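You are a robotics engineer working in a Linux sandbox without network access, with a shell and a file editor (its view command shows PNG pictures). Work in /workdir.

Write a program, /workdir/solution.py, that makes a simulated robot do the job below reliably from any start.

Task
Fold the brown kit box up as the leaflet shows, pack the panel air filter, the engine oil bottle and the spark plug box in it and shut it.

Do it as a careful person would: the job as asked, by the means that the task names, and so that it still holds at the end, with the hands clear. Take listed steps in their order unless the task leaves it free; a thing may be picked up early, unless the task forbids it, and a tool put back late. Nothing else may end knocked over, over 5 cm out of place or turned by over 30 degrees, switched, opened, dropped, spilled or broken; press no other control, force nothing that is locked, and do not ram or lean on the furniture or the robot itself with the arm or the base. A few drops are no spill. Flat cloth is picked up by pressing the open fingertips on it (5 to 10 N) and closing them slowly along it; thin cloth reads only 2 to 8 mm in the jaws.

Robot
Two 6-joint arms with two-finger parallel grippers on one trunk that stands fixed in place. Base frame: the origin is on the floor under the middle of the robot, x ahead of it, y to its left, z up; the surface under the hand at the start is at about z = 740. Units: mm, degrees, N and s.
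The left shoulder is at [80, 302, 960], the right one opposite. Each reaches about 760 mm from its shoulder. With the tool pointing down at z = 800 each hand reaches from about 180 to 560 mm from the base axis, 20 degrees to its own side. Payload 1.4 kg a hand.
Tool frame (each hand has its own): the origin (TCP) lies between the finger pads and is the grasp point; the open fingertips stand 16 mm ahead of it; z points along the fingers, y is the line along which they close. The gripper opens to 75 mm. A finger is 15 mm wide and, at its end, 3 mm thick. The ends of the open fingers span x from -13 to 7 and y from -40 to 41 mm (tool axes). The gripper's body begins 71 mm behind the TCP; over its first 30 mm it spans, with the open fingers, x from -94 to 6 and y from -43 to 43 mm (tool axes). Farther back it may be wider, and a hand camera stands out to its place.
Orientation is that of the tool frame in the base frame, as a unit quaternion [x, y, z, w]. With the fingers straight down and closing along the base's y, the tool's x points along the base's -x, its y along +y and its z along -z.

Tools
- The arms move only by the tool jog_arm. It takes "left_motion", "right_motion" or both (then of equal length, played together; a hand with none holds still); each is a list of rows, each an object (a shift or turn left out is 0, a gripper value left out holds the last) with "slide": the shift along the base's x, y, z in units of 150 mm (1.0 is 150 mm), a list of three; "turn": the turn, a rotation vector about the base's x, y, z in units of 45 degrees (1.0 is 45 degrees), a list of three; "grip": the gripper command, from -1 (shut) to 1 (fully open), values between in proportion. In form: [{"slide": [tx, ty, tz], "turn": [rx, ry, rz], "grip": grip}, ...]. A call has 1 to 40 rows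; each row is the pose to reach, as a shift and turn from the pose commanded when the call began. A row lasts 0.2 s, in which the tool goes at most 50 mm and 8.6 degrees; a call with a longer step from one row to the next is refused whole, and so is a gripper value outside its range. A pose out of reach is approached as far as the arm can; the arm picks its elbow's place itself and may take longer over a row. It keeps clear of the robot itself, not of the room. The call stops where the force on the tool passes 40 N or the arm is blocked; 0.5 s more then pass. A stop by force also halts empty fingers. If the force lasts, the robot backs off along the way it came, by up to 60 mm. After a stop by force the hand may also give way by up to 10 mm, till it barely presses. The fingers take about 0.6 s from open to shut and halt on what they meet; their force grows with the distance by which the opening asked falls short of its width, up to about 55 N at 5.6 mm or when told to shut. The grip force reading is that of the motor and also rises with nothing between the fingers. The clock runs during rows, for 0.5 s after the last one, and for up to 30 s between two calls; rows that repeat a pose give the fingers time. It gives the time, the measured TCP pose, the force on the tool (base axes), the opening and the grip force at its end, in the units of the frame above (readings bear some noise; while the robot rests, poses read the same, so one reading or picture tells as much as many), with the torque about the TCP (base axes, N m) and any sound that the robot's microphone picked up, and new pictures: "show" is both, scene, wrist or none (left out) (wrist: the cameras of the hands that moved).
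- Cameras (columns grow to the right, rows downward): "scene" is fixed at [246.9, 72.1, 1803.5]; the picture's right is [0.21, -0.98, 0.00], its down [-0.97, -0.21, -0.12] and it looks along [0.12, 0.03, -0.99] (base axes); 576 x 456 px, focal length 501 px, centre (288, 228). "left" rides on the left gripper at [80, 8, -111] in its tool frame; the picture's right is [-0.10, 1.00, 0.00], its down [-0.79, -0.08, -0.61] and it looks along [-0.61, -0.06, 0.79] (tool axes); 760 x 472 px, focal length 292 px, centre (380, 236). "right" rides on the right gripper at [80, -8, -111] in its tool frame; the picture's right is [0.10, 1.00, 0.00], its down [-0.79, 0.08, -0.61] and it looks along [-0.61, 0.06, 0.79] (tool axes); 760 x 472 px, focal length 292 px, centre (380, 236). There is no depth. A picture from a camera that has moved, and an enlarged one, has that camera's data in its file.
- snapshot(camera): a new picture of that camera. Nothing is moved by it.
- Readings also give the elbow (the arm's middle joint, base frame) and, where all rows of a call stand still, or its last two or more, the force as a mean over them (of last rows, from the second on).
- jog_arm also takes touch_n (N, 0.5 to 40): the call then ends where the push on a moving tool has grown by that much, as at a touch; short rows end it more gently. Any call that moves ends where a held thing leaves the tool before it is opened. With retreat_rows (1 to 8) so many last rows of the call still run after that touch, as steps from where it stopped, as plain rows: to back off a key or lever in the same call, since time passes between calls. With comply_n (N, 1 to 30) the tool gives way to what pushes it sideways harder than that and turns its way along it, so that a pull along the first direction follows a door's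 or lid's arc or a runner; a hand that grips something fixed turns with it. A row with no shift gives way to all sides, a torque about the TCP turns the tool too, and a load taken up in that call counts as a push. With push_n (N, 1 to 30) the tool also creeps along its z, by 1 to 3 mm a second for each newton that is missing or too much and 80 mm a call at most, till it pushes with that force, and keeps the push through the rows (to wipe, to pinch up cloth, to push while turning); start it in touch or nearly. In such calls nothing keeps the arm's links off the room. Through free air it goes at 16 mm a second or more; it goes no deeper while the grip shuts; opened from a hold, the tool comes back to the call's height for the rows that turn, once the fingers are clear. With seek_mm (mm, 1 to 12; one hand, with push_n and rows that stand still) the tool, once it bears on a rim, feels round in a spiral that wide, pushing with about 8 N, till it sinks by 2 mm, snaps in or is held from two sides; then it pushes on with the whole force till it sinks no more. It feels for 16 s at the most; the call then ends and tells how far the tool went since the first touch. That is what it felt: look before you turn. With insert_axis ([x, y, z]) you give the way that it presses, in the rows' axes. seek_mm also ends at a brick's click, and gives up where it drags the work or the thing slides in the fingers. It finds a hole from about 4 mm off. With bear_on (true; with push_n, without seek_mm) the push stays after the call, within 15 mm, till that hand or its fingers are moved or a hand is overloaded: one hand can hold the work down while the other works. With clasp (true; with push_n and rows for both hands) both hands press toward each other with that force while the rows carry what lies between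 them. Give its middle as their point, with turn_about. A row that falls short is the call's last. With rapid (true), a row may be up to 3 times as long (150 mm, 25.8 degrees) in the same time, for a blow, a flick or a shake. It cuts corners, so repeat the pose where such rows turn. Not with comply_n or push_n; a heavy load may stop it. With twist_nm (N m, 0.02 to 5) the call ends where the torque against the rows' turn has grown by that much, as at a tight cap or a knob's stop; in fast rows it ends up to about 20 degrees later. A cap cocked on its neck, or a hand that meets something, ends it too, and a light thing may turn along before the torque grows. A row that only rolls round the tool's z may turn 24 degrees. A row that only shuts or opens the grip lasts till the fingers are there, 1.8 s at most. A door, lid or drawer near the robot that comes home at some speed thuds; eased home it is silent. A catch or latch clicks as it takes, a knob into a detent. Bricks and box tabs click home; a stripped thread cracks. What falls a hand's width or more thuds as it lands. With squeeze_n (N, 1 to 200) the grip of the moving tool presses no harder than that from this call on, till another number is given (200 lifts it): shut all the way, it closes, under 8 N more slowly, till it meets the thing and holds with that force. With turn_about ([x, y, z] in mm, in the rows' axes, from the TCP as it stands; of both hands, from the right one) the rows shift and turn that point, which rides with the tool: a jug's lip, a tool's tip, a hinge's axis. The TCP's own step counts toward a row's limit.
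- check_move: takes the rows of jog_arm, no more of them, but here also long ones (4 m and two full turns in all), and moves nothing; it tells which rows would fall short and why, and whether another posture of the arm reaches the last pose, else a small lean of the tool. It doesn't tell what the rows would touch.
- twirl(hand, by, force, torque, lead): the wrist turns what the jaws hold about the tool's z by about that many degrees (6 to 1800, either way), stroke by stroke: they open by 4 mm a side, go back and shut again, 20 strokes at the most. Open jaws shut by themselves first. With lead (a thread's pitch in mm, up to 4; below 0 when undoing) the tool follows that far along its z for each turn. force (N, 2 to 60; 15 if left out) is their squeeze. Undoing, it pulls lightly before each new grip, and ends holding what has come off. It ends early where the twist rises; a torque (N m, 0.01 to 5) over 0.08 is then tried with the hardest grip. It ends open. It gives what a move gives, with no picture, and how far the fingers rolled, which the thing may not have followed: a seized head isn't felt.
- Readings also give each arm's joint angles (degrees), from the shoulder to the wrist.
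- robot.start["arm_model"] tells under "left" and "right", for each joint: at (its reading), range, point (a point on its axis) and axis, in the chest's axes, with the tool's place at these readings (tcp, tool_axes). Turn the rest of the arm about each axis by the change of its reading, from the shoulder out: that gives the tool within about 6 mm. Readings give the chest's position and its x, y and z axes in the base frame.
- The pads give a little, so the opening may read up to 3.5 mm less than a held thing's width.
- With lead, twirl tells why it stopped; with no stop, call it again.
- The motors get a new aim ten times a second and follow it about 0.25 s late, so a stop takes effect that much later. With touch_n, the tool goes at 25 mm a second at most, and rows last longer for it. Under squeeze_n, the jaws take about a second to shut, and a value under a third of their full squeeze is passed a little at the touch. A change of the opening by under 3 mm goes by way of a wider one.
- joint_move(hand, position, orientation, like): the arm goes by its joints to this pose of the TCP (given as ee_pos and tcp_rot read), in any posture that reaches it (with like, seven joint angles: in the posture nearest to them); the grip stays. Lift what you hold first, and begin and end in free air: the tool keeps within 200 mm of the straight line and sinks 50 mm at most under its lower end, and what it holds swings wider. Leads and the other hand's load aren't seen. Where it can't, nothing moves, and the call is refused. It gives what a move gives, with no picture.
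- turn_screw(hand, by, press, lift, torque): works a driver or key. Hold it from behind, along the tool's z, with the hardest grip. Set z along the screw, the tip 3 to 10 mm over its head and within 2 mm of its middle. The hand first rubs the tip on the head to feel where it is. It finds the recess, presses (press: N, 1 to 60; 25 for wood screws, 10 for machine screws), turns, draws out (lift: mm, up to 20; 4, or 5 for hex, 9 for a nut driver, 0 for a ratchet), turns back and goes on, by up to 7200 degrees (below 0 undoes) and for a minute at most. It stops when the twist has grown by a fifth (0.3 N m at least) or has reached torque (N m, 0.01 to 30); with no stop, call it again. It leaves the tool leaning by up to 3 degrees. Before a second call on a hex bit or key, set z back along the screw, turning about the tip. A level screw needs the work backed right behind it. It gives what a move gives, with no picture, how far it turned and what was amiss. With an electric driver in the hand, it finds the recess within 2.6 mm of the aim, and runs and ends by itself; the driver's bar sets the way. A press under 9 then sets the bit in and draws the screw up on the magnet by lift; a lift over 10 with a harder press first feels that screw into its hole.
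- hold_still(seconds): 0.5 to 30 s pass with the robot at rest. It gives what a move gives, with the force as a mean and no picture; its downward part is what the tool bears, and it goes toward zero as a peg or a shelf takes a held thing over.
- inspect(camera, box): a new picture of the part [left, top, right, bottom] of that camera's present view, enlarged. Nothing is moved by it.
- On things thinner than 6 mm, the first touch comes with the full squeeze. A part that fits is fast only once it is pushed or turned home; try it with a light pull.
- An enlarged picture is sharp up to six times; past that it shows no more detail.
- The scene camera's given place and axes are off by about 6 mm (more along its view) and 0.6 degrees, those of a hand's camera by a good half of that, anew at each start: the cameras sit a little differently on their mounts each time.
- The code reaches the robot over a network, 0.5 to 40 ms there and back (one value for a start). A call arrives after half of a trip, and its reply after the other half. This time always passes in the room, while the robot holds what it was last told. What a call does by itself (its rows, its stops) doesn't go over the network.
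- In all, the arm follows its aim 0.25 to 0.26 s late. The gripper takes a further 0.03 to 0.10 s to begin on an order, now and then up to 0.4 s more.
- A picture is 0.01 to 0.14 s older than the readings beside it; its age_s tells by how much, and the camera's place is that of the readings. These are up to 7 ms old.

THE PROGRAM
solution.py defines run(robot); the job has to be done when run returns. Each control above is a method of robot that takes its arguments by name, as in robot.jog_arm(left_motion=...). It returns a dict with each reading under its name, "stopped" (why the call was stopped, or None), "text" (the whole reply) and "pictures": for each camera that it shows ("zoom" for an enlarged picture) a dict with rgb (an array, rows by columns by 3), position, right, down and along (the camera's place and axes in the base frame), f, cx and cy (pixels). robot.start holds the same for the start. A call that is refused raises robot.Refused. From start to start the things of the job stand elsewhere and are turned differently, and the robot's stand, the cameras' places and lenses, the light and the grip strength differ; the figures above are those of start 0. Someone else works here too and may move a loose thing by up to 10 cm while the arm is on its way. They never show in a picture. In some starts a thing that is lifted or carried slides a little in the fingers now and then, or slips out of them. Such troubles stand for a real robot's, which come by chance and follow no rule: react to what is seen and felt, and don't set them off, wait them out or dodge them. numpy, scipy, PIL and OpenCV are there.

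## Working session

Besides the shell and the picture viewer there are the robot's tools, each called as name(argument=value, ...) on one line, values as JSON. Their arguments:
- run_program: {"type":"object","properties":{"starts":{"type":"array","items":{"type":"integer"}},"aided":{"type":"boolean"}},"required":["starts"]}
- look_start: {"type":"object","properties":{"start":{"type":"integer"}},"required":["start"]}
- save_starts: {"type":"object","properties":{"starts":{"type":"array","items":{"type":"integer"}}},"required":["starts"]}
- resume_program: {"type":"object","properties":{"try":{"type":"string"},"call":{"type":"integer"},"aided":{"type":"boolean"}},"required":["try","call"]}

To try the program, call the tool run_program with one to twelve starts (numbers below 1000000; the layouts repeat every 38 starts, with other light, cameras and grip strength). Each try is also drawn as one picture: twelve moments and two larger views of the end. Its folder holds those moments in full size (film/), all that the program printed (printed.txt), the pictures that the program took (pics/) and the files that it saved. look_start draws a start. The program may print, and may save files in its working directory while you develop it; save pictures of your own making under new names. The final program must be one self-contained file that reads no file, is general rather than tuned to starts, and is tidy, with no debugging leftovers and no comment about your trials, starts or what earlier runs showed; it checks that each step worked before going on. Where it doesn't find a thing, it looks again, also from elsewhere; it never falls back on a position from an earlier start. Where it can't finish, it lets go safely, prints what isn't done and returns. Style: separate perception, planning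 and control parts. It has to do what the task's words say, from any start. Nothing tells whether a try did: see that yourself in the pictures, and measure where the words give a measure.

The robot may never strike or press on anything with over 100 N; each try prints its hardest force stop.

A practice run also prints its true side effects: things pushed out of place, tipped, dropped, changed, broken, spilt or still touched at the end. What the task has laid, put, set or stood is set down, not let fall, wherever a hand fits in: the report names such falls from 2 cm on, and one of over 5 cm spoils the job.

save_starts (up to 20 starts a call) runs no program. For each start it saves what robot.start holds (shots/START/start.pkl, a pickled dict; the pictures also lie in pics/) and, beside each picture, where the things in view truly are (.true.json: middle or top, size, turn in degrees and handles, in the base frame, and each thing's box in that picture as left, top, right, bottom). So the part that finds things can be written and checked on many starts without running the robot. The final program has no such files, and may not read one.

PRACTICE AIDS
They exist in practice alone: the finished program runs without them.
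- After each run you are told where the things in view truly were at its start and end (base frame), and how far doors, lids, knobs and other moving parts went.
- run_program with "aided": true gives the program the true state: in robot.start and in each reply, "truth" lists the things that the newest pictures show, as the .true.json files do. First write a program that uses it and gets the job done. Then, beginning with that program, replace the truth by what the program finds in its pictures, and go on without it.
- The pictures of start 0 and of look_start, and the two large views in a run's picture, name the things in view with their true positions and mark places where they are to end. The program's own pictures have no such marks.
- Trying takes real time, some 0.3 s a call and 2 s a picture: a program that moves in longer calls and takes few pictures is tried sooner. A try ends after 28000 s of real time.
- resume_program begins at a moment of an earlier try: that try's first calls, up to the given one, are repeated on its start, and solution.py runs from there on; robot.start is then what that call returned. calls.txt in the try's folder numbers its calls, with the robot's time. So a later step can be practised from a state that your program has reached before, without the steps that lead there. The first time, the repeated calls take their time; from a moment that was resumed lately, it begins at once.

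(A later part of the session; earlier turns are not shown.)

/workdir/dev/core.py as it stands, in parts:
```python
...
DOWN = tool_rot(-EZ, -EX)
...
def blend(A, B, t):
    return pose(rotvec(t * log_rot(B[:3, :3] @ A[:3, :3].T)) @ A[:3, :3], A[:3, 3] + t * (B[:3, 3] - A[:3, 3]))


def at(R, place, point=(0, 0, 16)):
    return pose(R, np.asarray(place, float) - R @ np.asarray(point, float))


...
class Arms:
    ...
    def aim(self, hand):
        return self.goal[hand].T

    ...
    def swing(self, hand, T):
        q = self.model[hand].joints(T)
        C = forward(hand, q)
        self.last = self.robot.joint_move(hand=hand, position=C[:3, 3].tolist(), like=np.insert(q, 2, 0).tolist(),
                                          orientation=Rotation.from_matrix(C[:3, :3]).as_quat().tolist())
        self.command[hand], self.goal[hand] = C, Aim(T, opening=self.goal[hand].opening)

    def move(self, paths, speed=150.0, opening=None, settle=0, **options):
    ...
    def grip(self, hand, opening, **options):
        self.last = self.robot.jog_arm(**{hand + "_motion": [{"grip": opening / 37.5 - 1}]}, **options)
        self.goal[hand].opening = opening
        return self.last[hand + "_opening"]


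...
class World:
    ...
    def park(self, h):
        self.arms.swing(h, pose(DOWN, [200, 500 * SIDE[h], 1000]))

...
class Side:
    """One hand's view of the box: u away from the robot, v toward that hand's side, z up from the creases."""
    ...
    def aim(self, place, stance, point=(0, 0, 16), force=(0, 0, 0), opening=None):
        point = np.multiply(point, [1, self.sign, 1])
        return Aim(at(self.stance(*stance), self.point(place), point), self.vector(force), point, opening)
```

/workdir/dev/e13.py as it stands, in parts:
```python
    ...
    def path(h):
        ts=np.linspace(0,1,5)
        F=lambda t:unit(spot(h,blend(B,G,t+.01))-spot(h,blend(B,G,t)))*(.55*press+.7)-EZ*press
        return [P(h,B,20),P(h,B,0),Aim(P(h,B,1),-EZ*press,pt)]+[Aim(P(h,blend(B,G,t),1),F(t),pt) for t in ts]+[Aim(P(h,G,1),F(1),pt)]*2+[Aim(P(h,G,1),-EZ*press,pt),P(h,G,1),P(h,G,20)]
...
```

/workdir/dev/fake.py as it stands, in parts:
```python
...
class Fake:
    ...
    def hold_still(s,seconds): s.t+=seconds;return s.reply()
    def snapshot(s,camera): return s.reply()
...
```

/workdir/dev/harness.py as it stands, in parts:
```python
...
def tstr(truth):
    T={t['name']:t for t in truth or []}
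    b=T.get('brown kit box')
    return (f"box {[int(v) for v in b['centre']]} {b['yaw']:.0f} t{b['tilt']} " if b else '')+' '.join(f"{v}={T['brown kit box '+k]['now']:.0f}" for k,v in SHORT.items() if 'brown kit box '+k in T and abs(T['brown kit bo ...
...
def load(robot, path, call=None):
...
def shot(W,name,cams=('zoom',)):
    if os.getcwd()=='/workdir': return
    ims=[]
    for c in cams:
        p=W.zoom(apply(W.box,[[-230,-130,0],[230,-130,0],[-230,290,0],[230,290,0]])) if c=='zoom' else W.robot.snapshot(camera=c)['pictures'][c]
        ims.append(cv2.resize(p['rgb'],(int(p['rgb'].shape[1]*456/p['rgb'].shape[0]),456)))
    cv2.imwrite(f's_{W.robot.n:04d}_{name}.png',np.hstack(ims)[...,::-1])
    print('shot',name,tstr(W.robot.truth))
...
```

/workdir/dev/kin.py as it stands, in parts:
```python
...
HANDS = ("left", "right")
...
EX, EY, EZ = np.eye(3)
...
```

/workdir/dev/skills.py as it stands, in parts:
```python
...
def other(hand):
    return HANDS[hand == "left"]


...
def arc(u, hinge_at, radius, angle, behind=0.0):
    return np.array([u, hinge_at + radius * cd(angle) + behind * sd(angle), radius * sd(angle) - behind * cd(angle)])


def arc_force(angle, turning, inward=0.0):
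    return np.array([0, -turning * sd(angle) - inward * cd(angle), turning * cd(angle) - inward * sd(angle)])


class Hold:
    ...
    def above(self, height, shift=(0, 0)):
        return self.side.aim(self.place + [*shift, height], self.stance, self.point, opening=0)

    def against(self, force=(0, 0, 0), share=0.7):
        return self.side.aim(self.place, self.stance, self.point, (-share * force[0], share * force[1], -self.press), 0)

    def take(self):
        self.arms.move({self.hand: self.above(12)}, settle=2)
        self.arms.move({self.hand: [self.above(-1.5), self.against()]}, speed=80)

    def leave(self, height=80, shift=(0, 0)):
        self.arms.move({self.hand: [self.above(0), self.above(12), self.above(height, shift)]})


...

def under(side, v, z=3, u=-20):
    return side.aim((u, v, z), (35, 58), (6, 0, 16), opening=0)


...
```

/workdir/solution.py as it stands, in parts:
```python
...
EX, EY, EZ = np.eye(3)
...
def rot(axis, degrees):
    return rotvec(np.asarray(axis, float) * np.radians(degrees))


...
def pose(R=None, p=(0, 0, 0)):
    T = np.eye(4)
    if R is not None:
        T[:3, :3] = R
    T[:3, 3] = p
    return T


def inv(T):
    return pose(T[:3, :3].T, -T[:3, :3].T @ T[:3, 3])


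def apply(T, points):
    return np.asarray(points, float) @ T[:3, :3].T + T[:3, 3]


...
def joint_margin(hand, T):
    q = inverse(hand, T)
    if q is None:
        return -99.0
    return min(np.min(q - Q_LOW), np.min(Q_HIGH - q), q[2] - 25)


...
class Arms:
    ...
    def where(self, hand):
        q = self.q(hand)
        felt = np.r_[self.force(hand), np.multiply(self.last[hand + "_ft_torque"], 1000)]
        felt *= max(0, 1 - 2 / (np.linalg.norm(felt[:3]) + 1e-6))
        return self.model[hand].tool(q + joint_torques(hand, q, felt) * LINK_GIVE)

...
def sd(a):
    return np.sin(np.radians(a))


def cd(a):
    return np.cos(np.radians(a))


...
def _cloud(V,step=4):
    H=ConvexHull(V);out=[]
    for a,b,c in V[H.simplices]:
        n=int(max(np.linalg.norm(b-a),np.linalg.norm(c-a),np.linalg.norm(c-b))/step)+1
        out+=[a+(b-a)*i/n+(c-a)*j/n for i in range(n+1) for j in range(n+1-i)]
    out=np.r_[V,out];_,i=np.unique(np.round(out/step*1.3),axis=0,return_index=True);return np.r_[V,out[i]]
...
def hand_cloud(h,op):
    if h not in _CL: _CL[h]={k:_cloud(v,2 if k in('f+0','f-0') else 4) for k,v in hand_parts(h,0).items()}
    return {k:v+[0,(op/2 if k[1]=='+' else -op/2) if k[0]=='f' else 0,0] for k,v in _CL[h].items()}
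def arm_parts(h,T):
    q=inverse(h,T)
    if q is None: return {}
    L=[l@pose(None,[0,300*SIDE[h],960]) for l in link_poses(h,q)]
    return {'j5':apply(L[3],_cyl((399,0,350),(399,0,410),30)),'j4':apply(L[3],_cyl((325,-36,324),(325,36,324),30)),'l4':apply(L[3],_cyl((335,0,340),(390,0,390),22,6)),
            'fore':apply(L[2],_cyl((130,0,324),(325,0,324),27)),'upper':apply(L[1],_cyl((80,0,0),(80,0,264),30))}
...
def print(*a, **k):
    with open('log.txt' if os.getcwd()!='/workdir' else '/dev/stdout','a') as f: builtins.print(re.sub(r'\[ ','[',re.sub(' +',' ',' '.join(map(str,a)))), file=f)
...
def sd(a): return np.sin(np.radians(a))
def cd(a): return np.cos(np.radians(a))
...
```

resume_program(try="042_start26", call=86, aided=true)

```text
start 26: the program ran to its end; ended at 134 s after 14 calls; force stops 0; side effects: kit box is still touched; kit box lid is still touched; kit box flap is still touched; kit box right dust is still touched; picture: runs/044_start26/film.png
truly, at the start (base frame, mm): brown kit box middle [351.0, -29.0, 741.0], turned -103.0 degrees; panel air filter middle [518.0, 199.0, 750.0], turned 10.0 degrees; brown kit box inside top [355.0, -29.0, 743.0], turned -103.0 degrees; engine oil bottle middle [455.0, -308.0, 752.0], turned 67.0 degrees; spark plug box middle [294.0, 295.0, 752.0], turned -84.0 degrees; brown kit box right outer wall middle [324.0, -148.0, 741.0], turned to -0.0 degrees (shut 90.0, open 0.0); brown kit box right wall top middle [317.0, -180.0, 741.0], turned to 0.0 degrees (shut 90.0, open 0.0); brown kit box right front ear middle [241.0, -123.0, 741.0], turned to -0.0 degrees (shut 90.0, open 0.0); brown kit box right inner wall middle [310.0, -211.0, 741.0], turned to 0.0 degrees (shut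 90.0, open 0.0); brown kit box right back ear middle [410.0, -161.0, 741.0], turned to 0.0 degrees (shut 90.0, open 0.0); brown kit box front wall middle [265.0, -10.0, 741.0], turned to 0.0 degrees (shut 90.0, open 0.0); brown kit box back wall middle [437.0, -48.0, 741.0], turned to -0.0 degrees (shut 90.0, open 0.0); brown kit box left front ear middle [292.0, 104.0, 741.0], turned to -0.0 degrees (shut 90.0, open 0.0); brown kit box right lid wing middle [500.0, -168.0, 741.0], turned to 0.0 degrees (shut 90.0, open 0.0); brown kit box lid middle [521.0, -67.0, 741.0], turned to -0.0 degrees (shut 90.0, open 0.0); brown kit box left outer wall middle [378.0, 91.0, 741.0], turned to -0.0 degrees (shut 90.0, open 0.0)
truly, at the end (base frame, mm): brown kit box middle [412.0, 2.0, 741.0], turned 179.0 degrees; panel air filter middle [541.0, 205.0, 750.0], turned 34.0 degrees; brown kit box inside top [412.0, -2.0, 743.0], turned 179.0 degrees; engine oil bottle middle [444.0, -252.0, 752.0], turned 67.0 degrees; spark plug box middle [294.0, 295.0, 752.0], turned -84.0 degrees; brown kit box right lid wing middle [309.0, -7.0, 848.0], turned to 0.0 degrees (shut 90.0, open 0.0); brown kit box front wall middle [413.0, 89.0, 748.0], turned to 12.5 degrees (shut 90.0, open 0.0); brown kit box back wall middle [412.0, -44.0, 768.0], turned to 116.6 degrees (shut 90.0, open 0.0); brown kit box lid middle [412.0, -9.0, 847.0], turned to -4.4 degrees (shut 90.0, open 0.0); brown kit box tuck flap middle [413.0, 23.0, 923.0], turned to 1.3 degrees (shut 90.0, open 0.0); brown kit box right outer wall middle [290.0, 4.0, 742.0], turned to 0.6 degrees (shut 90.0, open 0.0); brown kit box left outer wall middle [535.0, 1.0, 742.0], turned to 0.8 degrees (shut 90.0, open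 0.0); brown kit box right back ear middle [296.0, -43.0, 766.0], turned to 0.1 degrees (shut 90.0, open 0.0); brown kit box right front ear middle [297.0, 90.0, 747.0], turned to 0.0 degrees (shut 90.0, open 0.0); brown kit box left front ear middle [530.0, 87.0, 747.0], turned to -0.0 degrees (shut 90.0, open 0.0); brown kit box left back ear middle [528.0, -46.0, 766.0], turned to 0.0 degrees (shut 90.0, open 0.0)
truly, parts that move: brown kit box right outer wall turns from 90 (shut) to 0 (open) degrees: -0 at the start, -0 to 0.6 on the way, 0.6 at the end; brown kit box right wall top turns from 90 (shut) to 0 (open) degrees: 0 at the start, 0 to 0 on the way, -0 at the end; brown kit box right front ear turns from 90 (shut) to 0 (open) degrees: -0 at the start, -0 to -0 on the way, 0 at the end; brown kit box right inner wall turns from 90 (shut) to 0 (open) degrees: 0 at the start, 0 to 0 on the way, 0 at the end; brown kit box right back ear turns from 90 (shut) to 0 (open) degrees: 0 at the start, 0 to 0.1 on the way, 0.1 at the end; brown kit box front wall turns from 90 (shut) to 0 (open) degrees: 0 at the start, 0 to 12.6 on the way, 12.5 at the end; brown kit box back wall turns from 90 (shut) to 0 (open) degrees: -0 at the start, -0 to 116.6 on the way, 116.6 at the end; brown kit box left front ear turns from 90 (shut) to 0 (open) degrees: -0 at the start, -0 to -0 on the way, -0 at the end
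```

```bash
cd /workdir; ./lg
```

```text
runs/044_start26
91 under l e[2 0 -2] F[1 2 -18] o0.0 r e[-1 -3 7] F[-2 -3 -3] o74.8 box [415, 0, 741] -179 t0 F=12 lid=16
92 deep l e[2 1 -2] F[1 0 -18] o0.0 r e[3 7 0] F[-4 -2 1] o29.8 box [415, 0, 741] -179 t0 F=12 B=12 lid=50
93 deeper l e[2 0 -2] F[1 1 -18] o0.0 r e[-1 6 -2] F[3 -4 0] o10.3 box [415, 0, 741] -179 t0 F=12 B=11 lid=59 tuck=2
94 grip l e[2 1 -2] F[1 0 -18] o0.0 r e[2 -3 2] F[-3 2 0] o2.1 box [415, 0, 741] -179 t0 F=12 B=11 lid=63 tuck=1
95 30 l e[1 0 -2] F[1 0 -17] o0.0 r e[1 -7 2] F[-1 -2 6] o2.1 box [415, 0, 742] -179 t0 F=12 B=44 lid=34 tuck=1
96 60 l e[1 -1 1] F[0 -2 -18] o0.0 r e[-2 -3 -1] F[-1 -5 6] o2.1 box [414, 0, 745] -179 t4 F=12 B=61 lid=19 tuck=1
97 90 l e[0 -1 1] F[1 -3 -20] o0.0 r e[-3 6 -5] F[0 -8 8] o2.1 box [414, 0, 745] -179 t4 F=12 B=80 lid=8 tuck=1 Lo=1
98 120 l e[-1 1 -2] F[1 -2 -17] o0.0 r e[-4 12 -5] F[-1 -10 4] o2.3 box [412, 2, 741] 179 t0 F=12 B=103 lid=3 tuck=1 Lo=1
 NOTE 99 right hand out of reach, approached as far as the arm can row 3 (row 3: the arm would meet the other arm; short by 8.0 mm and 3.0 degrees)
run:834 main:873 swing_back_wall:676 move:368 RuntimeError('short')
last call 99
real 54
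```

```bash
cd /workdir; cp dev/skills.py tmp/skills_grip.py; python3 - <<'E'
s=open('dev/skills.py').read()
s=s[:s.index('def under(')]
s+='''def get_under_back_wall(W, hand):
    A, side = W.arms, Side(W.box, hand)

    def tip(place, lean=58):
        return side.aim(place, (20, lean), (3, 0, 16), opening=0)

    A.move({hand: [side.aim((-20, 345, 40), (0, 10), (0, 20, 16)), tip((-20, 315, 20), 50), tip((-20, 300, 8)), tip((-20, 255, 12))]})
    W.note("under")
    A.move({hand: [tip(arc(-20, 117, r, a, 3)) for a, r in ((20, 140), (40, 140), (60, 135), (80, 130), (85, 70))]})
    W.note("up")
    A.move({hand: [tip((-20, 128, 30)), tip((-20, 126, 4))]}, speed=80)
    W.note("down")
    A.move({hand: tip((-20, 108, 4))}, speed=60)
    W.note("in")


def raise_wall(W, hand, hold, lean_over):
    A, side = W.arms, Side(W.box, hand)

    def tip(angle, push=0):
        stance = 20, np.interp(angle, (20, 138), (58, lean_over))
        return side.aim(arc(-20, 59, 48, angle, 4), stance, (3, 0, 16), arc_force(angle, push), 0)

    for angles in ((15, 25), (35, 45, 55), np.arange(60, 100, 10), (100, 110, 120), (130, 138), (144,)):
        A.move({hand: [tip(a, min(5.3, a / 4)) for a in angles], hold.hand: [hold.against(arc_force(a, 5.3)) for a in angles]}, speed=80)
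        W.note(angles[-1])
    A.last = W.robot.hold_still(seconds=8)
    angles = np.arange(130, 60, -12)
    A.move({hand: [tip(a) for a in angles], hold.hand: [hold.against() for a in angles]}, speed=100)
    W.note("back")
'''
open('dev/skills.py','w').write(s)
E
cat > dev/e16.py <<'E'
def main(robot):
    W=load(robot,'042_start26',call=86);A=W.arms;robot=W.robot
    hold=Hold(W,'left',-20,15,(20,55),(6,2,16));robot.snapshot(camera='scene');hold.leave(15)
    hold=Hold(W,'left',-10,5,(15,50),(6,2,16));hold.take()
    get_under_back_wall(W,'right')
    raise_wall(W,'right',hold,35)
    shot(W,'a')
E
./mk dev/e16.py
```

```text
dry ok 28 s
```

resume_program(try="042_start26", call=86, aided=true)

```text
start 26: the program ran to its end; ended at 143 s after 18 calls; force stops 0; side effects: kit box is still touched; picture: runs/045_start26/film.png
truly, at the start (base frame, mm): brown kit box middle [351.0, -29.0, 741.0], turned -103.0 degrees; panel air filter middle [518.0, 199.0, 750.0], turned 10.0 degrees; brown kit box inside top [355.0, -29.0, 743.0], turned -103.0 degrees; engine oil bottle middle [455.0, -308.0, 752.0], turned 67.0 degrees; spark plug box middle [294.0, 295.0, 752.0], turned -84.0 degrees; brown kit box right outer wall middle [324.0, -148.0, 741.0], turned to -0.0 degrees (shut 90.0, open 0.0); brown kit box right wall top middle [317.0, -180.0, 741.0], turned to 0.0 degrees (shut 90.0, open 0.0); brown kit box right front ear middle [241.0, -123.0, 741.0], turned to -0.0 degrees (shut 90.0, open 0.0); brown kit box right inner wall middle [310.0, -211.0, 741.0], turned to 0.0 degrees (shut 90.0, open 0.0); brown kit box right back ear middle [410.0, -161.0, 741.0], turned to 0.0 degrees (shut 90.0, open 0.0); brown kit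 box front wall middle [265.0, -10.0, 741.0], turned to 0.0 degrees (shut 90.0, open 0.0); brown kit box back wall middle [437.0, -48.0, 741.0], turned to -0.0 degrees (shut 90.0, open 0.0); brown kit box left front ear middle [292.0, 104.0, 741.0], turned to -0.0 degrees (shut 90.0, open 0.0); brown kit box right lid wing middle [500.0, -168.0, 741.0], turned to 0.0 degrees (shut 90.0, open 0.0); brown kit box lid middle [521.0, -67.0, 741.0], turned to -0.0 degrees (shut 90.0, open 0.0); brown kit box left outer wall middle [378.0, 91.0, 741.0], turned to -0.0 degrees (shut 90.0, open 0.0)
truly, at the end (base frame, mm): brown kit box middle [416.0, 2.0, 741.0], turned -179.0 degrees; panel air filter middle [541.0, 205.0, 750.0], turned 34.0 degrees; brown kit box inside top [416.0, -2.0, 743.0], turned -179.0 degrees; engine oil bottle middle [447.0, -327.0, 752.0], turned 72.0 degrees; spark plug box middle [294.0, 295.0, 752.0], turned -84.0 degrees; brown kit box back wall middle [417.0, -62.0, 770.0], turned to 81.5 degrees (shut 90.0, open 0.0); brown kit box front wall middle [415.0, 89.0, 748.0], turned to 12.4 degrees (shut 90.0, open 0.0); brown kit box lid middle [417.0, -56.0, 855.0], turned to 18.2 degrees (shut 90.0, open 0.0); brown kit box right back ear middle [301.0, -64.0, 769.0], turned to -0.9 degrees (shut 90.0, open 0.0); brown kit box right lid wing middle [314.0, -58.0, 857.0], turned to 0.0 degrees (shut 90.0, open 0.0); brown kit box right outer wall middle [294.0, 0.0, 742.0], turned to 0.2 degrees (shut 90.0, open 0.0); brown kit box right front ear middle [299.0, 86.0, 747.0], turned to 0.0 degrees (shut 90.0, open 0.0); brown kit box left outer wall middle [539.0, 4.0, 742.0], turned to 0.1 degrees (shut 90.0, open 0.0); brown kit box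 left front ear middle [531.0, 90.0, 747.0], turned to -0.0 degrees (shut 90.0, open 0.0); brown kit box left lid wing middle [520.0, -54.0, 857.0], turned to 0.0 degrees (shut 90.0, open 0.0); brown kit box left back ear middle [533.0, -60.0, 769.0], turned to -0.9 degrees (shut 90.0, open 0.0)
truly, parts that move: brown kit box right outer wall turns from 90 (shut) to 0 (open) degrees: -0 at the start, -0 to 0.5 on the way, 0.2 at the end; brown kit box right wall top turns from 90 (shut) to 0 (open) degrees: 0 at the start, 0 to 0 on the way, -0 at the end; brown kit box right front ear turns from 90 (shut) to 0 (open) degrees: -0 at the start, -0 to -0 on the way, 0 at the end; brown kit box right inner wall turns from 90 (shut) to 0 (open) degrees: 0 at the start, 0 to 0 on the way, 0 at the end; brown kit box right back ear turns from 90 (shut) to 0 (open) degrees: 0 at the start, -6.2 to 0.1 on the way, -0.9 at the end; brown kit box front wall turns from 90 (shut) to 0 (open) degrees: 0 at the start, 0 to 12.6 on the way, 12.4 at the end; brown kit box back wall turns from 90 (shut) to 0 (open) degrees: -0 at the start, -0 to 137.7 on the way, 81.5 at the end; brown kit box left front ear turns from 90 (shut) to 0 (open) degrees: -0 at the start, -0 to -0 on the way, -0 at the end
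```

```bash
cd /workdir; ./lg
```

```text
runs/045_start26
91 under l e[2 1 -2] F[0 1 -17] o0.0 r e[-1 0 0] F[-1 -1 2] o0.0 box [415, 0, 741] -179 t0 F=12 lid=16
92 up l e[1 1 -2] F[1 0 -18] o0.0 r e[1 1 0] F[0 -2 -3] o0.0 box [415, 0, 741] -179 t0 F=12 B=5 lid=79 tuck=1
93 down l e[2 2 -2] F[0 0 -17] o0.0 r e[2 0 -1] F[1 -2 -2] o0.0 box [415, 0, 741] -179 t0 F=12 B=3 lid=51 tuck=1
94 in l e[1 1 -3] F[1 0 -18] o0.0 r e[1 8 -4] F[3 -11 -6] o0.0 box [415, 1, 741] -179 t0 F=12 B=5 lid=54 tuck=1
95 25 l e[2 3 -2] F[0 -4 -19] o0.0 r e[2 8 -4] F[1 -13 3] o0.0 box [415, 2, 741] -179 t0 F=12 B=19 lid=41 tuck=1
96 55 l e[1 2 -3] F[2 -5 -19] o0.0 r e[2 -1 3] F[-1 -5 4] o0.0 box [416, 2, 741] -179 t0 F=12 B=55 lid=37 tuck=1
97 90 l e[1 1 -2] F[2 -5 -20] o0.0 r e[0 -4 3] F[-2 -4 3] o0.0 box [416, 2, 741] -179 t0 F=12 B=90 lid=37
98 120 l e[2 1 -2] F[1 -4 -19] o0.0 r e[-1 -3 1] F[2 -5 -4] o0.0 box [416, 2, 741] -179 t0 F=12 B=117 lid=30 tuck=1
 NOTE 99 the left forearm leant on something, up to 20 N 
99 138 l e[4 5 -3] F[0 -4 -14] o0.0 r e[-1 -1 3] F[3 -7 -9] o0.0 box [416, 2, 741] -179 t0 F=12 B=131 lid=10 tuck=5
 NOTE 100 the left forearm leant on something, up to 20 N 
100 144 l e[3 5 -4] F[2 -3 -13] o0.0 r e[1 -1 4] F[2 -7 -10] o0.0 box [416, 2, 741] -179 t0 F=12 B=136 lid=3 tuck=7 LBe=-3 RBe=-3
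 NOTE 101 the left forearm leant on something, up to 19 N 
 NOTE 102 the left forearm leant on something, up to 16 N 
102 back l e[6 6 -2] F[0 -8 -22] o0.0 r e[-1 1 0] F[0 0 -1] o0.0 box [416, 2, 741] -179 t0 F=12 B=82 lid=18 LBe=-1 RBe=-1
shot a box [416, 2, 741] -179 t0 F=12 B=82 lid=18 LBe=-1 RBe=-1
last call 103
real 66
```

```bash
cd /workdir; cat > tmp/g1.py <<'E'
import sys;sys.path.insert(0,'/workdir')
from solution import *
from solution import _cloud
for x in (400,450):
  B=pose(rot(EZ,0),[x,0,741.4]);b,f=Side(B,'left'),Side(B,'right')
  for v,st in ((5,(15,50)),(5,(10,30)),(5,(0,35)),(5,(20,35)),(-5,(5,40))):
    T=f.aim((-10,v,1.4),st,(6,2,16)).T
    C={k:apply(T,v) for k,v in hand_cloud('right',0).items()};C.update({k:_cloud(v,6) for k,v in arm_parts('right',T).items()})
    out=[]
    for w in (100,120,138):
        H=np.array([59+58*cd(w),58*sd(w)]);L={}
        for k,P in C.items():
            Q=apply(inv(B),P);d=Q[:,1:]-H;r=np.hypot(*d.T);a=np.degrees(np.arctan2(d[:,1],d[:,0]))%360
            ok=((r<175)&(abs(Q[:,0])<85))|((r<112)&(abs(Q[:,0])<135))
            if ok.any(): i=np.where(ok,a,999).argmin();L[k]=(round(a[i]),round(r[i]))
        out.append(str(w)+':'+' '.join(f'{k}{v}' for k,v in sorted(L.items(),key=lambda t:t[1])[:2]))
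    print(x,v,st,round(joint_margin('right',T)),*out)
E
python3 tmp/g1.py; ls runs/045_start26/film
```

```text
00_111s.png
01_111s.png
02_114s.png
03_114s.png
04_121s.png
05_121s.png
06_129s.png
07_129s.png
08_141s.png
09_141s.png
10_143s.png
11_143s.png
, 171) l4(125, 175) 120:j5(112, 174) l4(117, 173) 138:j5(107, 164) body(110, 49)
400 5 (0, 35) 57 100:j5(129, 164) l4(131, 174) 120:j5(122, 158) l4(124, 168) 138:j5(116, 162) body(118, 53)
400 5 (20, 35) 53 100:j5(125, 173) body(139, 133) 120:j5(117, 172) l4(127, 175) 138:j5(112, 173) body(117, 48)
400 -5 (5, 40) 56 100:j5(127, 172) l4(132, 173) 120:j5(121, 167) l4(126, 174) 138:j5(115, 170) body(116, 51)
450 5 (15, 50) 52 100:body(153, 148) motor(155, 174) 120:j5(137, 174) body(146, 135) 138:j5(130, 175) body(137, 61)
450 5 (10, 30) 67 100:j5(120, 173) l4(128, 173) 120:j5(113, 173) l4(118, 173) 138:j5(108, 170) body(110, 49)
450 5 (0, 35) 56 100:j5(131, 164) l4(132, 174) 120:j5(124, 158) l4(125, 173) 138:body(118, 53) j5(118, 160)
450 5 (20, 35) 66 100:j5(126, 174) body(139, 133) 120:j5(118, 175) l4(129, 174) 138:j5(113, 173) body(117, 48)
450 -5 (5, 40) 55 100:j5(128, 171) l4(133, 174) 120:j5(122, 166) l4(126, 175) 138:body(116, 51) j5(116, 169)
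```

```bash
cd /workdir; sed -i 's/for v,st in .*/for v,st in ((48,(15,55)),(48,(0,55)),(30,(10,56)),(15,(5,56)),(15,(0,50))):/; s/for w in (100,120,138)/for w in (120,130,140)/' tmp/g1.py; python3 tmp/g1.py
```

```text
400 48 (15, 55) 45 120:body(158, 175) motor(163, 172) 130:body(155, 174) motor(160, 174) 140:body(152, 171) motor(156, 173)
400 48 (0, 55) 36 120:body(160, 158) motor(163, 173) 130:body(156, 152) motor(160, 175) 140:body(153, 149) motor(156, 175)
400 30 (10, 56) 42 120:body(157, 158) motor(160, 174) 130:body(153, 153) motor(157, 172) 140:body(150, 150) motor(154, 172)
400 15 (5, 56) 40 120:j5(147, 174) body(155, 137) 130:j5(143, 175) body(151, 132) 140:j5(139, 174) body(147, 130)
400 15 (0, 50) 42 120:j5(142, 174) body(150, 122) 130:j5(139, 173) l4(143, 174) 140:j5(136, 171) l4(140, 172)
450 48 (15, 55) 43 120:body(158, 175) motor(163, 172) 130:body(155, 174) motor(160, 174) 140:body(152, 171) motor(156, 173)
450 48 (0, 55) 35 120:body(160, 158) motor(163, 173) 130:body(156, 152) motor(160, 175) 140:body(153, 149) motor(156, 175)
450 30 (10, 56) 41 120:body(157, 158) motor(160, 174) 130:body(153, 153) motor(157, 172) 140:body(150, 150) motor(154, 172)
450 15 (5, 56) 39 120:j5(148, 175) body(155, 137) 130:j5(144, 174) body(151, 132) 140:j5(141, 173) body(147, 130)
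450 15 (0, 50) 42 120:j5(144, 171) body(150, 122) 130:j5(140, 173) body(146, 118) 140:j5(137, 172) body(141, 117)
```

```bash
cd /workdir; python3 - <<'E'
s=open('dev/skills.py').read()
s=s[:s.index('def get_under_back_wall(')]
s+='''class Pusher:
    """A shut hand whose tip gets under the front or back wall and turns it about its crease."""

    def __init__(self, W, hand, last_lean, u=-20):
        self.W, self.arms, self.hand, self.side = W, W.arms, hand, Side(W.box, hand)
        self.last_lean, self.u = last_lean, u

    def tip(self, v, z, lean=58, force=(0, 0, 0)):
        return self.side.aim((self.u, v, z), (20, lean), (3, 0, 16), force, 0)

    def behind(self, angle, force=(0, 0, 0), radius=49):
        return self.tip(*arc(0, 59, radius, angle, 4)[1:], np.interp(angle, (20, 138), (58, self.last_lean)), force)

    def wedge(self, hold):
        self.arms.move({self.hand: self.tip(126, 3)}, speed=80)
        self.arms.move({self.hand: [self.tip(116, 3), self.tip(108, 4)], hold.hand: [hold.against(), hold.against((0, -8, 0))]}, speed=60)
        self.W.note("in")

    def turn(self, hold, first, last, dwell=0):
        angles = np.linspace(first, last, 2 + int((last - first) / 10))
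        forces = [arc_force(a, min(5.3, (a - first) / 4 + 1)) for a in angles]
        self.arms.move({self.hand: [self.behind(a, f) for a, f in zip(angles, forces)], hold.hand: [hold.against(f) for f in forces]}, speed=80)
        self.W.note(last)
        if dwell:
            self.arms.last = self.W.robot.hold_still(seconds=dwell)
        angles = np.linspace(last, 0.45 * last, 6)[1:]
        self.arms.move({self.hand: [self.behind(a) for a in angles], hold.hand: [hold.against() for a in angles]}, speed=100)
        self.W.note("back")


def fold_back_wall(W, hand):
    A, push = W.arms, Pusher(W, hand, 35)
    hold = Hold(W, other(hand), -10, 5, (0, 50), (0, 2, 16))
    A.move({hand: [push.side.aim((-20, 330, 40), (0, 10), (0, 20, 16)), push.tip(310, 20, 50), push.tip(300, 8), push.tip(255, 12)]})
    A.move({hand: [push.tip(*arc(0, 117, r, a, 3)[1:]) for a, r in ((20, 140), (40, 140), (58, 130), (66, 95), (66, 40))]})
    W.note("up")
    push.wedge(hold)
    push.turn(hold, 12, 80)
    hold.leave(15)
    hold = Hold(W, hold.hand, -10, 45, (0, 54), (0, 2, 16))
    hold.take()
    push.turn(hold, 40, 146, 8)
    A.move({hand: [push.tip(140, 30), push.tip(260, 80, 40)]})
    hold.leave(60)
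    A.move({hold.hand: [hold.side.aim((-10, v, z), (10, 50), opening=0) for v, z in ((0, 150), (-60, 155), (-115, 140))]})
    W.note("lid back")
    A.last = W.robot.hold_still(seconds=3)
    A.move({hold.hand: hold.side.aim((-20, 170, 120), (20, 58))})
    W.note("lid free")


def fold_front_wall(W, hand):
    A, push = W.arms, Pusher(W, hand, 52, -30)
    hold = Hold(W, other(hand), -30, 10, (28, 0))
    A.move({hold.hand: [hold.side.aim((-60, 260, 260), (28, 20)), hold.above(250)]})
    hold.take()
    W.note("held")
    A.move({hand: push.tip(140, 25)})
    push.wedge(hold)
    push.turn(hold, 12, 146, 8)
    A.move({hand: [push.tip(140, 40), push.tip(200, 120, 40)]})
    hold.leave(250)
'''
open('dev/skills.py','w').write(s)
E
cat > dev/e16.py <<'E'
def main(robot):
    W=load(robot,'042_start26',call=86);A=W.arms;robot=W.robot
    hold=Hold(W,'left',-20,15,(20,55),(6,2,16));robot.snapshot(camera='scene');hold.leave(15)
    Hold(W,'left',-10,5,(0,50),(0,2,16)).take()
    fold_back_wall(W,'right')
    fold_front_wall(W,'left')
    for h in HANDS: W.park(h)
    shot(W,'a')
E
./mk dev/e16.py
```

```text
dry ok 76 s
```

resume_program(try="042_start26", call=86, aided=true)

```text
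start 26: the program ran to its end; ended at 192 s after 36 calls; force stops 0; side effects: none; picture: runs/046_start26/film.png
truly, at the start (base frame, mm): brown kit box middle [351.0, -29.0, 741.0], turned -103.0 degrees; panel air filter middle [518.0, 199.0, 750.0], turned 10.0 degrees; brown kit box inside top [355.0, -29.0, 743.0], turned -103.0 degrees; engine oil bottle middle [455.0, -308.0, 752.0], turned 67.0 degrees; spark plug box middle [294.0, 295.0, 752.0], turned -84.0 degrees; brown kit box right outer wall middle [324.0, -148.0, 741.0], turned to -0.0 degrees (shut 90.0, open 0.0); brown kit box right wall top middle [317.0, -180.0, 741.0], turned to 0.0 degrees (shut 90.0, open 0.0); brown kit box right front ear middle [241.0, -123.0, 741.0], turned to -0.0 degrees (shut 90.0, open 0.0); brown kit box right inner wall middle [310.0, -211.0, 741.0], turned to 0.0 degrees (shut 90.0, open 0.0); brown kit box right back ear middle [410.0, -161.0, 741.0], turned to 0.0 degrees (shut 90.0, open 0.0); brown kit box front wall middle [265.0, -10.0, 741.0], turned to 0.0 degrees (shut 90.0, open 0.0); brown kit box back wall middle [437.0, -48.0, 741.0], turned to -0.0 degrees (shut 90.0, open 0.0); brown kit box left front ear middle [292.0, 104.0, 741.0], turned to -0.0 degrees (shut 90.0, open 0.0); brown kit box right lid wing middle [500.0, -168.0, 741.0], turned to 0.0 degrees (shut 90.0, open 0.0); brown kit box lid middle [521.0, -67.0, 741.0], turned to -0.0 degrees (shut 90.0, open 0.0); brown kit box left outer wall middle [378.0, 91.0, 741.0], turned to -0.0 degrees (shut 90.0, open 0.0)
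truly, at the end (base frame, mm): brown kit box middle [415.0, 0.0, 741.0], turned -179.0 degrees; panel air filter middle [541.0, 205.0, 750.0], turned 34.0 degrees; brown kit box inside top [415.0, -4.0, 743.0], turned -179.0 degrees; engine oil bottle middle [447.0, -327.0, 752.0], turned 72.0 degrees; spark plug box middle [294.0, 295.0, 752.0], turned -84.0 degrees
truly, parts that move: brown kit box right outer wall turns from 90 (shut) to 0 (open) degrees: -0 at the start, -0 to 0.1 on the way, 0 at the end; brown kit box right wall top turns from 90 (shut) to 0 (open) degrees: 0 at the start, 0 to 0 on the way, -0 at the end; brown kit box right front ear turns from 90 (shut) to 0 (open) degrees: -0 at the start, -17.8 to -0 on the way, -5.8 at the end; brown kit box right inner wall turns from 90 (shut) to 0 (open) degrees: 0 at the start, 0 to 0 on the way, -0 at the end; brown kit box right back ear turns from 90 (shut) to 0 (open) degrees: 0 at the start, -14.9 to 0.1 on the way, -0.8 at the end; brown kit box front wall turns from 90 (shut) to 0 (open) degrees: 0 at the start, 0 to 142.7 on the way, 84.1 at the end; brown kit box back wall turns from 90 (shut) to 0 (open) degrees: -0 at the start, -0 to 141.9 on the way, 68.6 at the end; brown kit box left front ear turns from 90 (shut) to 0 (open) degrees: -0 at the start, -17.8 to -0 on the way, -5.8 at the end
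```

```bash
cd /workdir; ./lg
```

```text
runs/046_start26
92 up l e[1 0 -2] F[0 1 -16] o0.0 r e[1 2 -2] F[-1 -3 -2] o0.0 box [415, 0, 741] -179 t0 F=12 B=6 lid=51 tuck=1
94 in l e[1 -1 -1] F[-2 -3 -17] o0.0 r e[0 4 -4] F[0 -5 0] o0.0 box [415, 0, 741] -179 t0 F=12 B=9 lid=51 tuck=1
95 80 l e[0 -1 -2] F[2 -1 -18] o0.0 r e[-2 -2 1] F[1 -4 3] o0.0 box [415, 0, 741] -179 t0 F=12 B=81 lid=27 tuck=1
96 back l e[1 1 -2] F[1 0 -17] o0.0 r e[-1 1 -1] F[1 0 -3] o0.0 box [415, 0, 741] -179 t0 F=12 B=37 lid=27 tuck=1
100 146 l e[1 1 -2] F[1 1 -17] o0.0 r e[-1 1 1] F[1 -8 -11] o0.0 box [415, 1, 741] -179 t0 F=12 B=141 lid=10 RBe=-10
102 back l e[2 2 -2] F[-1 0 -17] o0.0 r e[-1 0 -1] F[0 0 -1] o0.0 box [415, 1, 741] -179 t0 F=12 B=86 lid=22 LBe=-1 RBe=-1
105 lid back l e[-2 -1 0] F[3 -2 -1] o0.0 r e[1 0 1] F[-2 1 1] o0.0 box [415, -2, 758] -179 t16 F=12 B=69 lid=22 LBe=-1 RBe=-1
107 lid free l e[1 0 0] F[1 0 0] o0.0 r e[1 0 1] F[-1 -1 1] o0.0 box [415, 1, 741] -179 t0 F=12 B=69 lid=22 LBe=-1 RBe=-1
110 held l e[1 0 0] F[1 0 -1] o0.0 r e[-2 0 -1] F[1 1 -18] o0.0 box [415, 1, 741] -179 t0 F=12 B=69 lid=22 LBe=-1 RBe=-1
113 in l e[-1 1 -2] F[1 -3 -1] o0.0 r e[-2 -1 -1] F[0 -5 -16] o0.0 box [415, 1, 741] -179 t0 F=14 B=69 lid=22 RBe=-1
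114 146 l e[-3 2 -1] F[4 -10 -11] o0.0 r e[-2 -1 0] F[1 -1 -20] o0.0 box [415, 1, 741] -179 t0 F=141 B=69 lid=22 LFe=-11 RFe=-11 RBe=-1
116 back l e[-1 1 0] F[0 -1 -2] o0.0 r e[-2 0 -1] F[0 0 -19] o0.0 box [415, 0, 741] -179 t0 F=84 B=69 lid=22 LFe=-6 RFe=-6 RBe=-1
shot a box [415, 0, 741] -179 t0 
last call 121
real 143
```

```bash
cd /workdir; cat > dev/e16.py <<'E'
def main(robot):
    W=load(robot,'046_start26',call=102);A=W.arms;robot=W.robot;robot.snapshot(camera='scene')
    h='right';push=Pusher(W,h,35);S=push.side
    hold = Hold(W, 'left', -10, 45, (0, 54), (0, 2, 16))
    t=lambda v,z,l=20:S.aim((-20,v,z),(30,l),opening=0)
    A.move({h:[push.tip(140,30),t(200,150,30),t(120,260,30),t(-10,250,10),t(-10,200,0)]})
    for path in ([(60,195)],[(120,170)],[(170,140)],[(210,100)],[(235,60)],[(245,30)],[(235,70),(210,130),(200,220)]):
        A.move({h:[t(*p,20 if p[0]>100 else 5) for p in path]});print(path[-1],tstr(robot.truth))
    A.move({h:[t(330,200),t(340,40,50),push.tip(300,8),push.tip(240,30)]})
    for p in ((215,90),(180,130),(150,90),(120,30)):
        A.move({h:push.tip(*p)});print(p,tstr(robot.truth))
    for top in (90,110,130,146): push.turn(hold,40,top,8*(top>140))
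E
./mk dev/e16.py
```

```text
dry ok 45 s
```

resume_program(try="046_start26", call=102, aided=true)

```text
start 26: the program ran to its end; ended at 194 s after 24 calls; force stops 0; side effects: kit box is still touched; picture: runs/047_start26/film.png
truly, at the start (base frame, mm): brown kit box middle [351.0, -29.0, 741.0], turned -103.0 degrees; panel air filter middle [518.0, 199.0, 750.0], turned 10.0 degrees; brown kit box inside top [355.0, -29.0, 743.0], turned -103.0 degrees; engine oil bottle middle [455.0, -308.0, 752.0], turned 67.0 degrees; spark plug box middle [294.0, 295.0, 752.0], turned -84.0 degrees; brown kit box right outer wall middle [324.0, -148.0, 741.0], turned to -0.0 degrees (shut 90.0, open 0.0); brown kit box right wall top middle [317.0, -180.0, 741.0], turned to 0.0 degrees (shut 90.0, open 0.0); brown kit box right front ear middle [241.0, -123.0, 741.0], turned to -0.0 degrees (shut 90.0, open 0.0); brown kit box right inner wall middle [310.0, -211.0, 741.0], turned to 0.0 degrees (shut 90.0, open 0.0); brown kit box right back ear middle [410.0, -161.0, 741.0], turned to 0.0 degrees (shut 90.0, open 0.0); brown kit box front wall middle [265.0, -10.0, 741.0], turned to 0.0 degrees (shut 90.0, open 0.0); brown kit box back wall middle [437.0, -48.0, 741.0], turned to -0.0 degrees (shut 90.0, open 0.0); brown kit box left front ear middle [292.0, 104.0, 741.0], turned to -0.0 degrees (shut 90.0, open 0.0); brown kit box right lid wing middle [500.0, -168.0, 741.0], turned to 0.0 degrees (shut 90.0, open 0.0); brown kit box lid middle [521.0, -67.0, 741.0], turned to -0.0 degrees (shut 90.0, open 0.0); brown kit box left outer wall middle [378.0, 91.0, 741.0], turned to -0.0 degrees (shut 90.0, open 0.0)
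truly, at the end (base frame, mm): brown kit box middle [415.0, 1.0, 741.0], turned -179.0 degrees; panel air filter middle [541.0, 205.0, 750.0], turned 34.0 degrees; brown kit box inside top [415.0, -3.0, 743.0], turned -179.0 degrees; engine oil bottle middle [447.0, -327.0, 752.0], turned 72.0 degrees; spark plug box middle [294.0, 295.0, 752.0], turned -84.0 degrees; brown kit box front wall middle [413.0, 88.0, 748.0], turned to 12.4 degrees (shut 90.0, open 0.0); brown kit box back wall middle [417.0, -60.0, 771.0], turned to 85.0 degrees (shut 90.0, open 0.0); brown kit box lid middle [416.0, -45.0, 854.0], turned to 22.9 degrees (shut 90.0, open 0.0); brown kit box right back ear middle [301.0, -63.0, 769.0], turned to -0.9 degrees (shut 90.0, open 0.0); brown kit box right front ear middle [297.0, 85.0, 747.0], turned to 0.0 degrees (shut 90.0, open 0.0); brown kit box right lid wing middle [313.0, -47.0, 855.0], turned to 0.0 degrees (shut 90.0, open 0.0); brown kit box right outer wall middle [293.0, -2.0, 742.0], turned to 0.1 degrees (shut 90.0, open 0.0); brown kit box left front ear middle [529.0, 90.0, 747.0], turned to -0.0 degrees (shut 90.0, open 0.0); brown kit box left outer wall middle [538.0, 4.0, 742.0], turned to 0.0 degrees (shut 90.0, open 0.0); brown kit box left back ear middle [533.0, -58.0, 769.0], turned to -0.9 degrees (shut 90.0, open 0.0); brown kit box left lid wing middle [519.0, -42.0, 855.0], turned to 0.0 degrees (shut 90.0, open 0.0)
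truly, parts that move: brown kit box right outer wall turns from 90 (shut) to 0 (open) degrees: -0 at the start, -0 to 0.3 on the way, 0.1 at the end; brown kit box right wall top turns from 90 (shut) to 0 (open) degrees: 0 at the start, 0 to 0 on the way, -0 at the end; brown kit box right front ear turns from 90 (shut) to 0 (open) degrees: -0 at the start, -0 to -0 on the way, 0 at the end; brown kit box right inner wall turns from 90 (shut) to 0 (open) degrees: 0 at the start, 0 to 0 on the way, -0 at the end; brown kit box right back ear turns from 90 (shut) to 0 (open) degrees: 0 at the start, -14.9 to 0.1 on the way, -0.9 at the end; brown kit box front wall turns from 90 (shut) to 0 (open) degrees: 0 at the start, 0 to 12.6 on the way, 12.4 at the end; brown kit box back wall turns from 90 (shut) to 0 (open) degrees: -0 at the start, -0 to 141.9 on the way, 85 at the end; brown kit box left front ear turns from 90 (shut) to 0 (open) degrees: -0 at the start, -0 to -0 on the way, -0 at the end
```

```bash
cd /workdir; ./lg
```

```text
runs/047_start26
(60, 195) box [415, 1, 741] -179 t0 F=12 B=70 lid=22
(120, 170) box [415, 1, 741] -179 t0 F=12 B=52 lid=19
(170, 140) box [415, 1, 741] -179 t0 F=12 B=40 lid=14
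(210, 100) box [415, 1, 741] -179 t0 F=12 B=23 lid=14
(235, 60) box [415, 1, 741] -179 t0 F=12 B=8 lid=13
(245, 30) box [415, 1, 741] -179 t0 F=12 lid=12
(200, 220) box [415, 1, 741] -179 t0 F=12 B=15
(215, 90) box [415, 1, 741] -179 t0 F=12 B=20 lid=19
(180, 130) box [415, 1, 741] -179 t0 F=12 B=33 lid=22
(150, 90) box [415, 1, 741] -179 t0 F=12 B=34 lid=23
(120, 30) box [415, 1, 741] -179 t0 F=12 B=34 lid=23
117 90 l e[2 2 -2] F[-1 -3 -17] o0.0 r e[-2 -7 5] F[0 -3 2] o0.0 box [415, 1, 741] -179 t0 F=12 B=95 lid=23
118 back l e[2 2 -2] F[0 0 -18] o0.0 r e[-1 1 0] F[0 -1 -2] o0.0 box [415, 1, 741] -179 t0 F=12 B=41 lid=23
119 110 l e[2 1 -2] F[-2 -3 -18] o0.0 r e[-3 -5 3] F[2 -3 -2] o0.0 box [415, 1, 741] -179 t0 F=12 B=111 lid=23
120 back l e[2 2 -2] F[0 -2 -18] o0.0 r e[0 1 -1] F[1 -1 -2] o0.0 box [415, 1, 741] -179 t0 F=12 B=47 lid=24
121 130 l e[1 1 -2] F[1 -1 -19] o0.0 r e[-2 -6 2] F[0 -2 -3] o0.0 box [415, 1, 741] -179 t0 F=12 B=129 lid=24
122 back l e[2 2 -2] F[1 -1 -19] o0.0 r e[-1 1 -1] F[0 0 -1] o0.0 box [415, 1, 741] -179 t0 F=12 B=56 lid=25
123 146 l e[1 1 -2] F[2 0 -19] o0.0 r e[-2 -3 4] F[5 -8 -12] o0.0 box [415, 1, 741] -179 t0 F=12 B=140 lid=11 RBe=-10
125 back l e[2 2 -2] F[1 -1 -18] o0.0 r e[-1 1 0] F[0 -1 -2] o0.0 box [415, 1, 741] -179 t0 F=12 B=85 lid=23 LBe=-1 RBe=-1
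last call 125
real 98
```

```bash
cd /workdir; python3 - <<'E'
s=open('dev/skills.py').read()
s=s.replace('''    def turn(self, hold, first, last, dwell=0):''','''    def turn(self, hold, first, last):''')
s=s.replace('''        if dwell:
            self.arms.last = self.W.robot.hold_still(seconds=dwell)
''','''
    def release(self, hold, last):
''')
s=s.replace('''    push.turn(hold, 12, 80)
''','''    push.turn(hold, 12, 80)
    push.release(hold, 80)
''')
a=s.index("    push.turn(hold, 40, 146, 8)");b=s.index("def fold_front_wall")
s=s[:a]+'''    push.turn(hold, 40, 145)
    hold.leave(25, (0, 30))
    W.note("left")
    A.move({hold.hand: [hold.side.aim(arc(-10, -14, 95, a, 3) + 36 * EZ, (10, 70), opening=0) for a in (15, 35, 55, 70)]})
    W.note("lid back")
    A.last = W.robot.hold_still(seconds=3)
    A.move({hold.hand: hold.above(40, (0, 30))})
    hold.take()
    push.release(hold, 145)
    A.move({hand: [push.tip(140, 30), push.tip(260, 80, 40)]})
    hold.leave(70, (0, 100))


'''+s[b:]
s=s.replace('''    push.turn(hold, 12, 146, 8)
''','''    push.turn(hold, 12, 145)
    A.last = W.robot.hold_still(seconds=8)
    push.release(hold, 145)
''')
s+='''

def carry_by_front_wall(W, hand, goal, wall=86):
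    A = W.arms
    stations = [blend(W.box, goal, t) for t in np.linspace(0, 1, 9)]
    middle = stations[4]
    R = min((rot(EX, 90 - wall) @ rot(EZ, r) @ DOWN for r in (0, 180)), key=lambda R: (middle[:3, :3] @ R)[0, 0])

    def grasp(box, height):
        return box @ at(R, (40 * R[0, 0], -59 - height * cd(wall), height * sd(wall)))

    A.swing(hand, grasp(W.box, 130))
    A.move({hand: grasp(W.box, 100)}, opening={hand: 60})
    A.move({hand: grasp(W.box, 30)})
    A.grip(hand, 0)
    W.note("gripped")
    A.move({hand: [grasp(box, 31) for box in stations]}, speed=80)
    W.note("carried")
    A.grip(hand, 50)
    A.move({hand: grasp(goal, 120)})
    W.box = goal
'''
open('dev/skills.py','w').write(s)
E
cat > dev/e16.py <<'E'
def main(robot):
    W=load(robot,'042_start26',call=86);A=W.arms;robot=W.robot
    hold=Hold(W,'left',-20,15,(20,55),(6,2,16));robot.snapshot(camera='scene');hold.leave(15)
    Hold(W,'left',-10,5,(0,50),(0,2,16)).take()
    fold_back_wall(W,'right')
    fold_front_wall(W,'left')
    W.park('right')
    carry_by_front_wall(W,'left',pose(rot(EZ,-90),[415,0,741.4]))
    W.park('left')
    shot(W,'a',('scene',))
E
./mk dev/e16.py
```

```text
! 126 left margin 3 plate 143 [ 41.9  36.6 101.6  38.3  89.4 115.4]
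! 127 left margin -23 plate 148 [ 45.4  39.4  96.4  41.6  90.9 141.2]
! 128 left margin -23 plate 148 [ 45.6  35.6  94.7  46.7  90.9 141.4]
dry ok 82 s
```

```bash
cd /workdir; python3 - <<'E'
s=open('dev/skills.py').read()
s=s[:s.index('def carry_by')]
s+='''def carry_by_front_wall(W, hand, goal, wall=86):
    A, side = W.arms, Side(W.box, hand)

    def grasp(height, t=0):
        return blend(W.box, goal, t) @ inv(W.box) @ side.aim((-40, -59 - height * cd(wall), height * sd(wall)), (25, wall - 90)).T

    A.move({hand: [grasp(200), grasp(90)]}, opening={hand: 60})
    A.move({hand: grasp(30)})
    A.grip(hand, 0)
    W.note("gripped")
    A.move({hand: [grasp(31, t) for t in np.linspace(0, 1, 9)]}, speed=80)
    W.note("carried")
    A.grip(hand, 50)
    A.move({hand: grasp(120, 1)})
    W.box = goal
'''
s=s.replace("    hold.leave(250)\n","    hold.leave(100)\n").replace("[grasp(200), grasp(90)]","grasp(90)")
open('dev/skills.py','w').write(s)
s=open('dev/e16.py').read()
s=s.replace("W.park('left')","W.park('XX')").replace("W.park('right')","W.park('left')").replace('XX','right').replace("wall(W,'left',pose","wall(W,'right',pose")
open('dev/e16.py','w').write(s)
E
./mk dev/e16.py
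```

```text
dry ok 79 s
```

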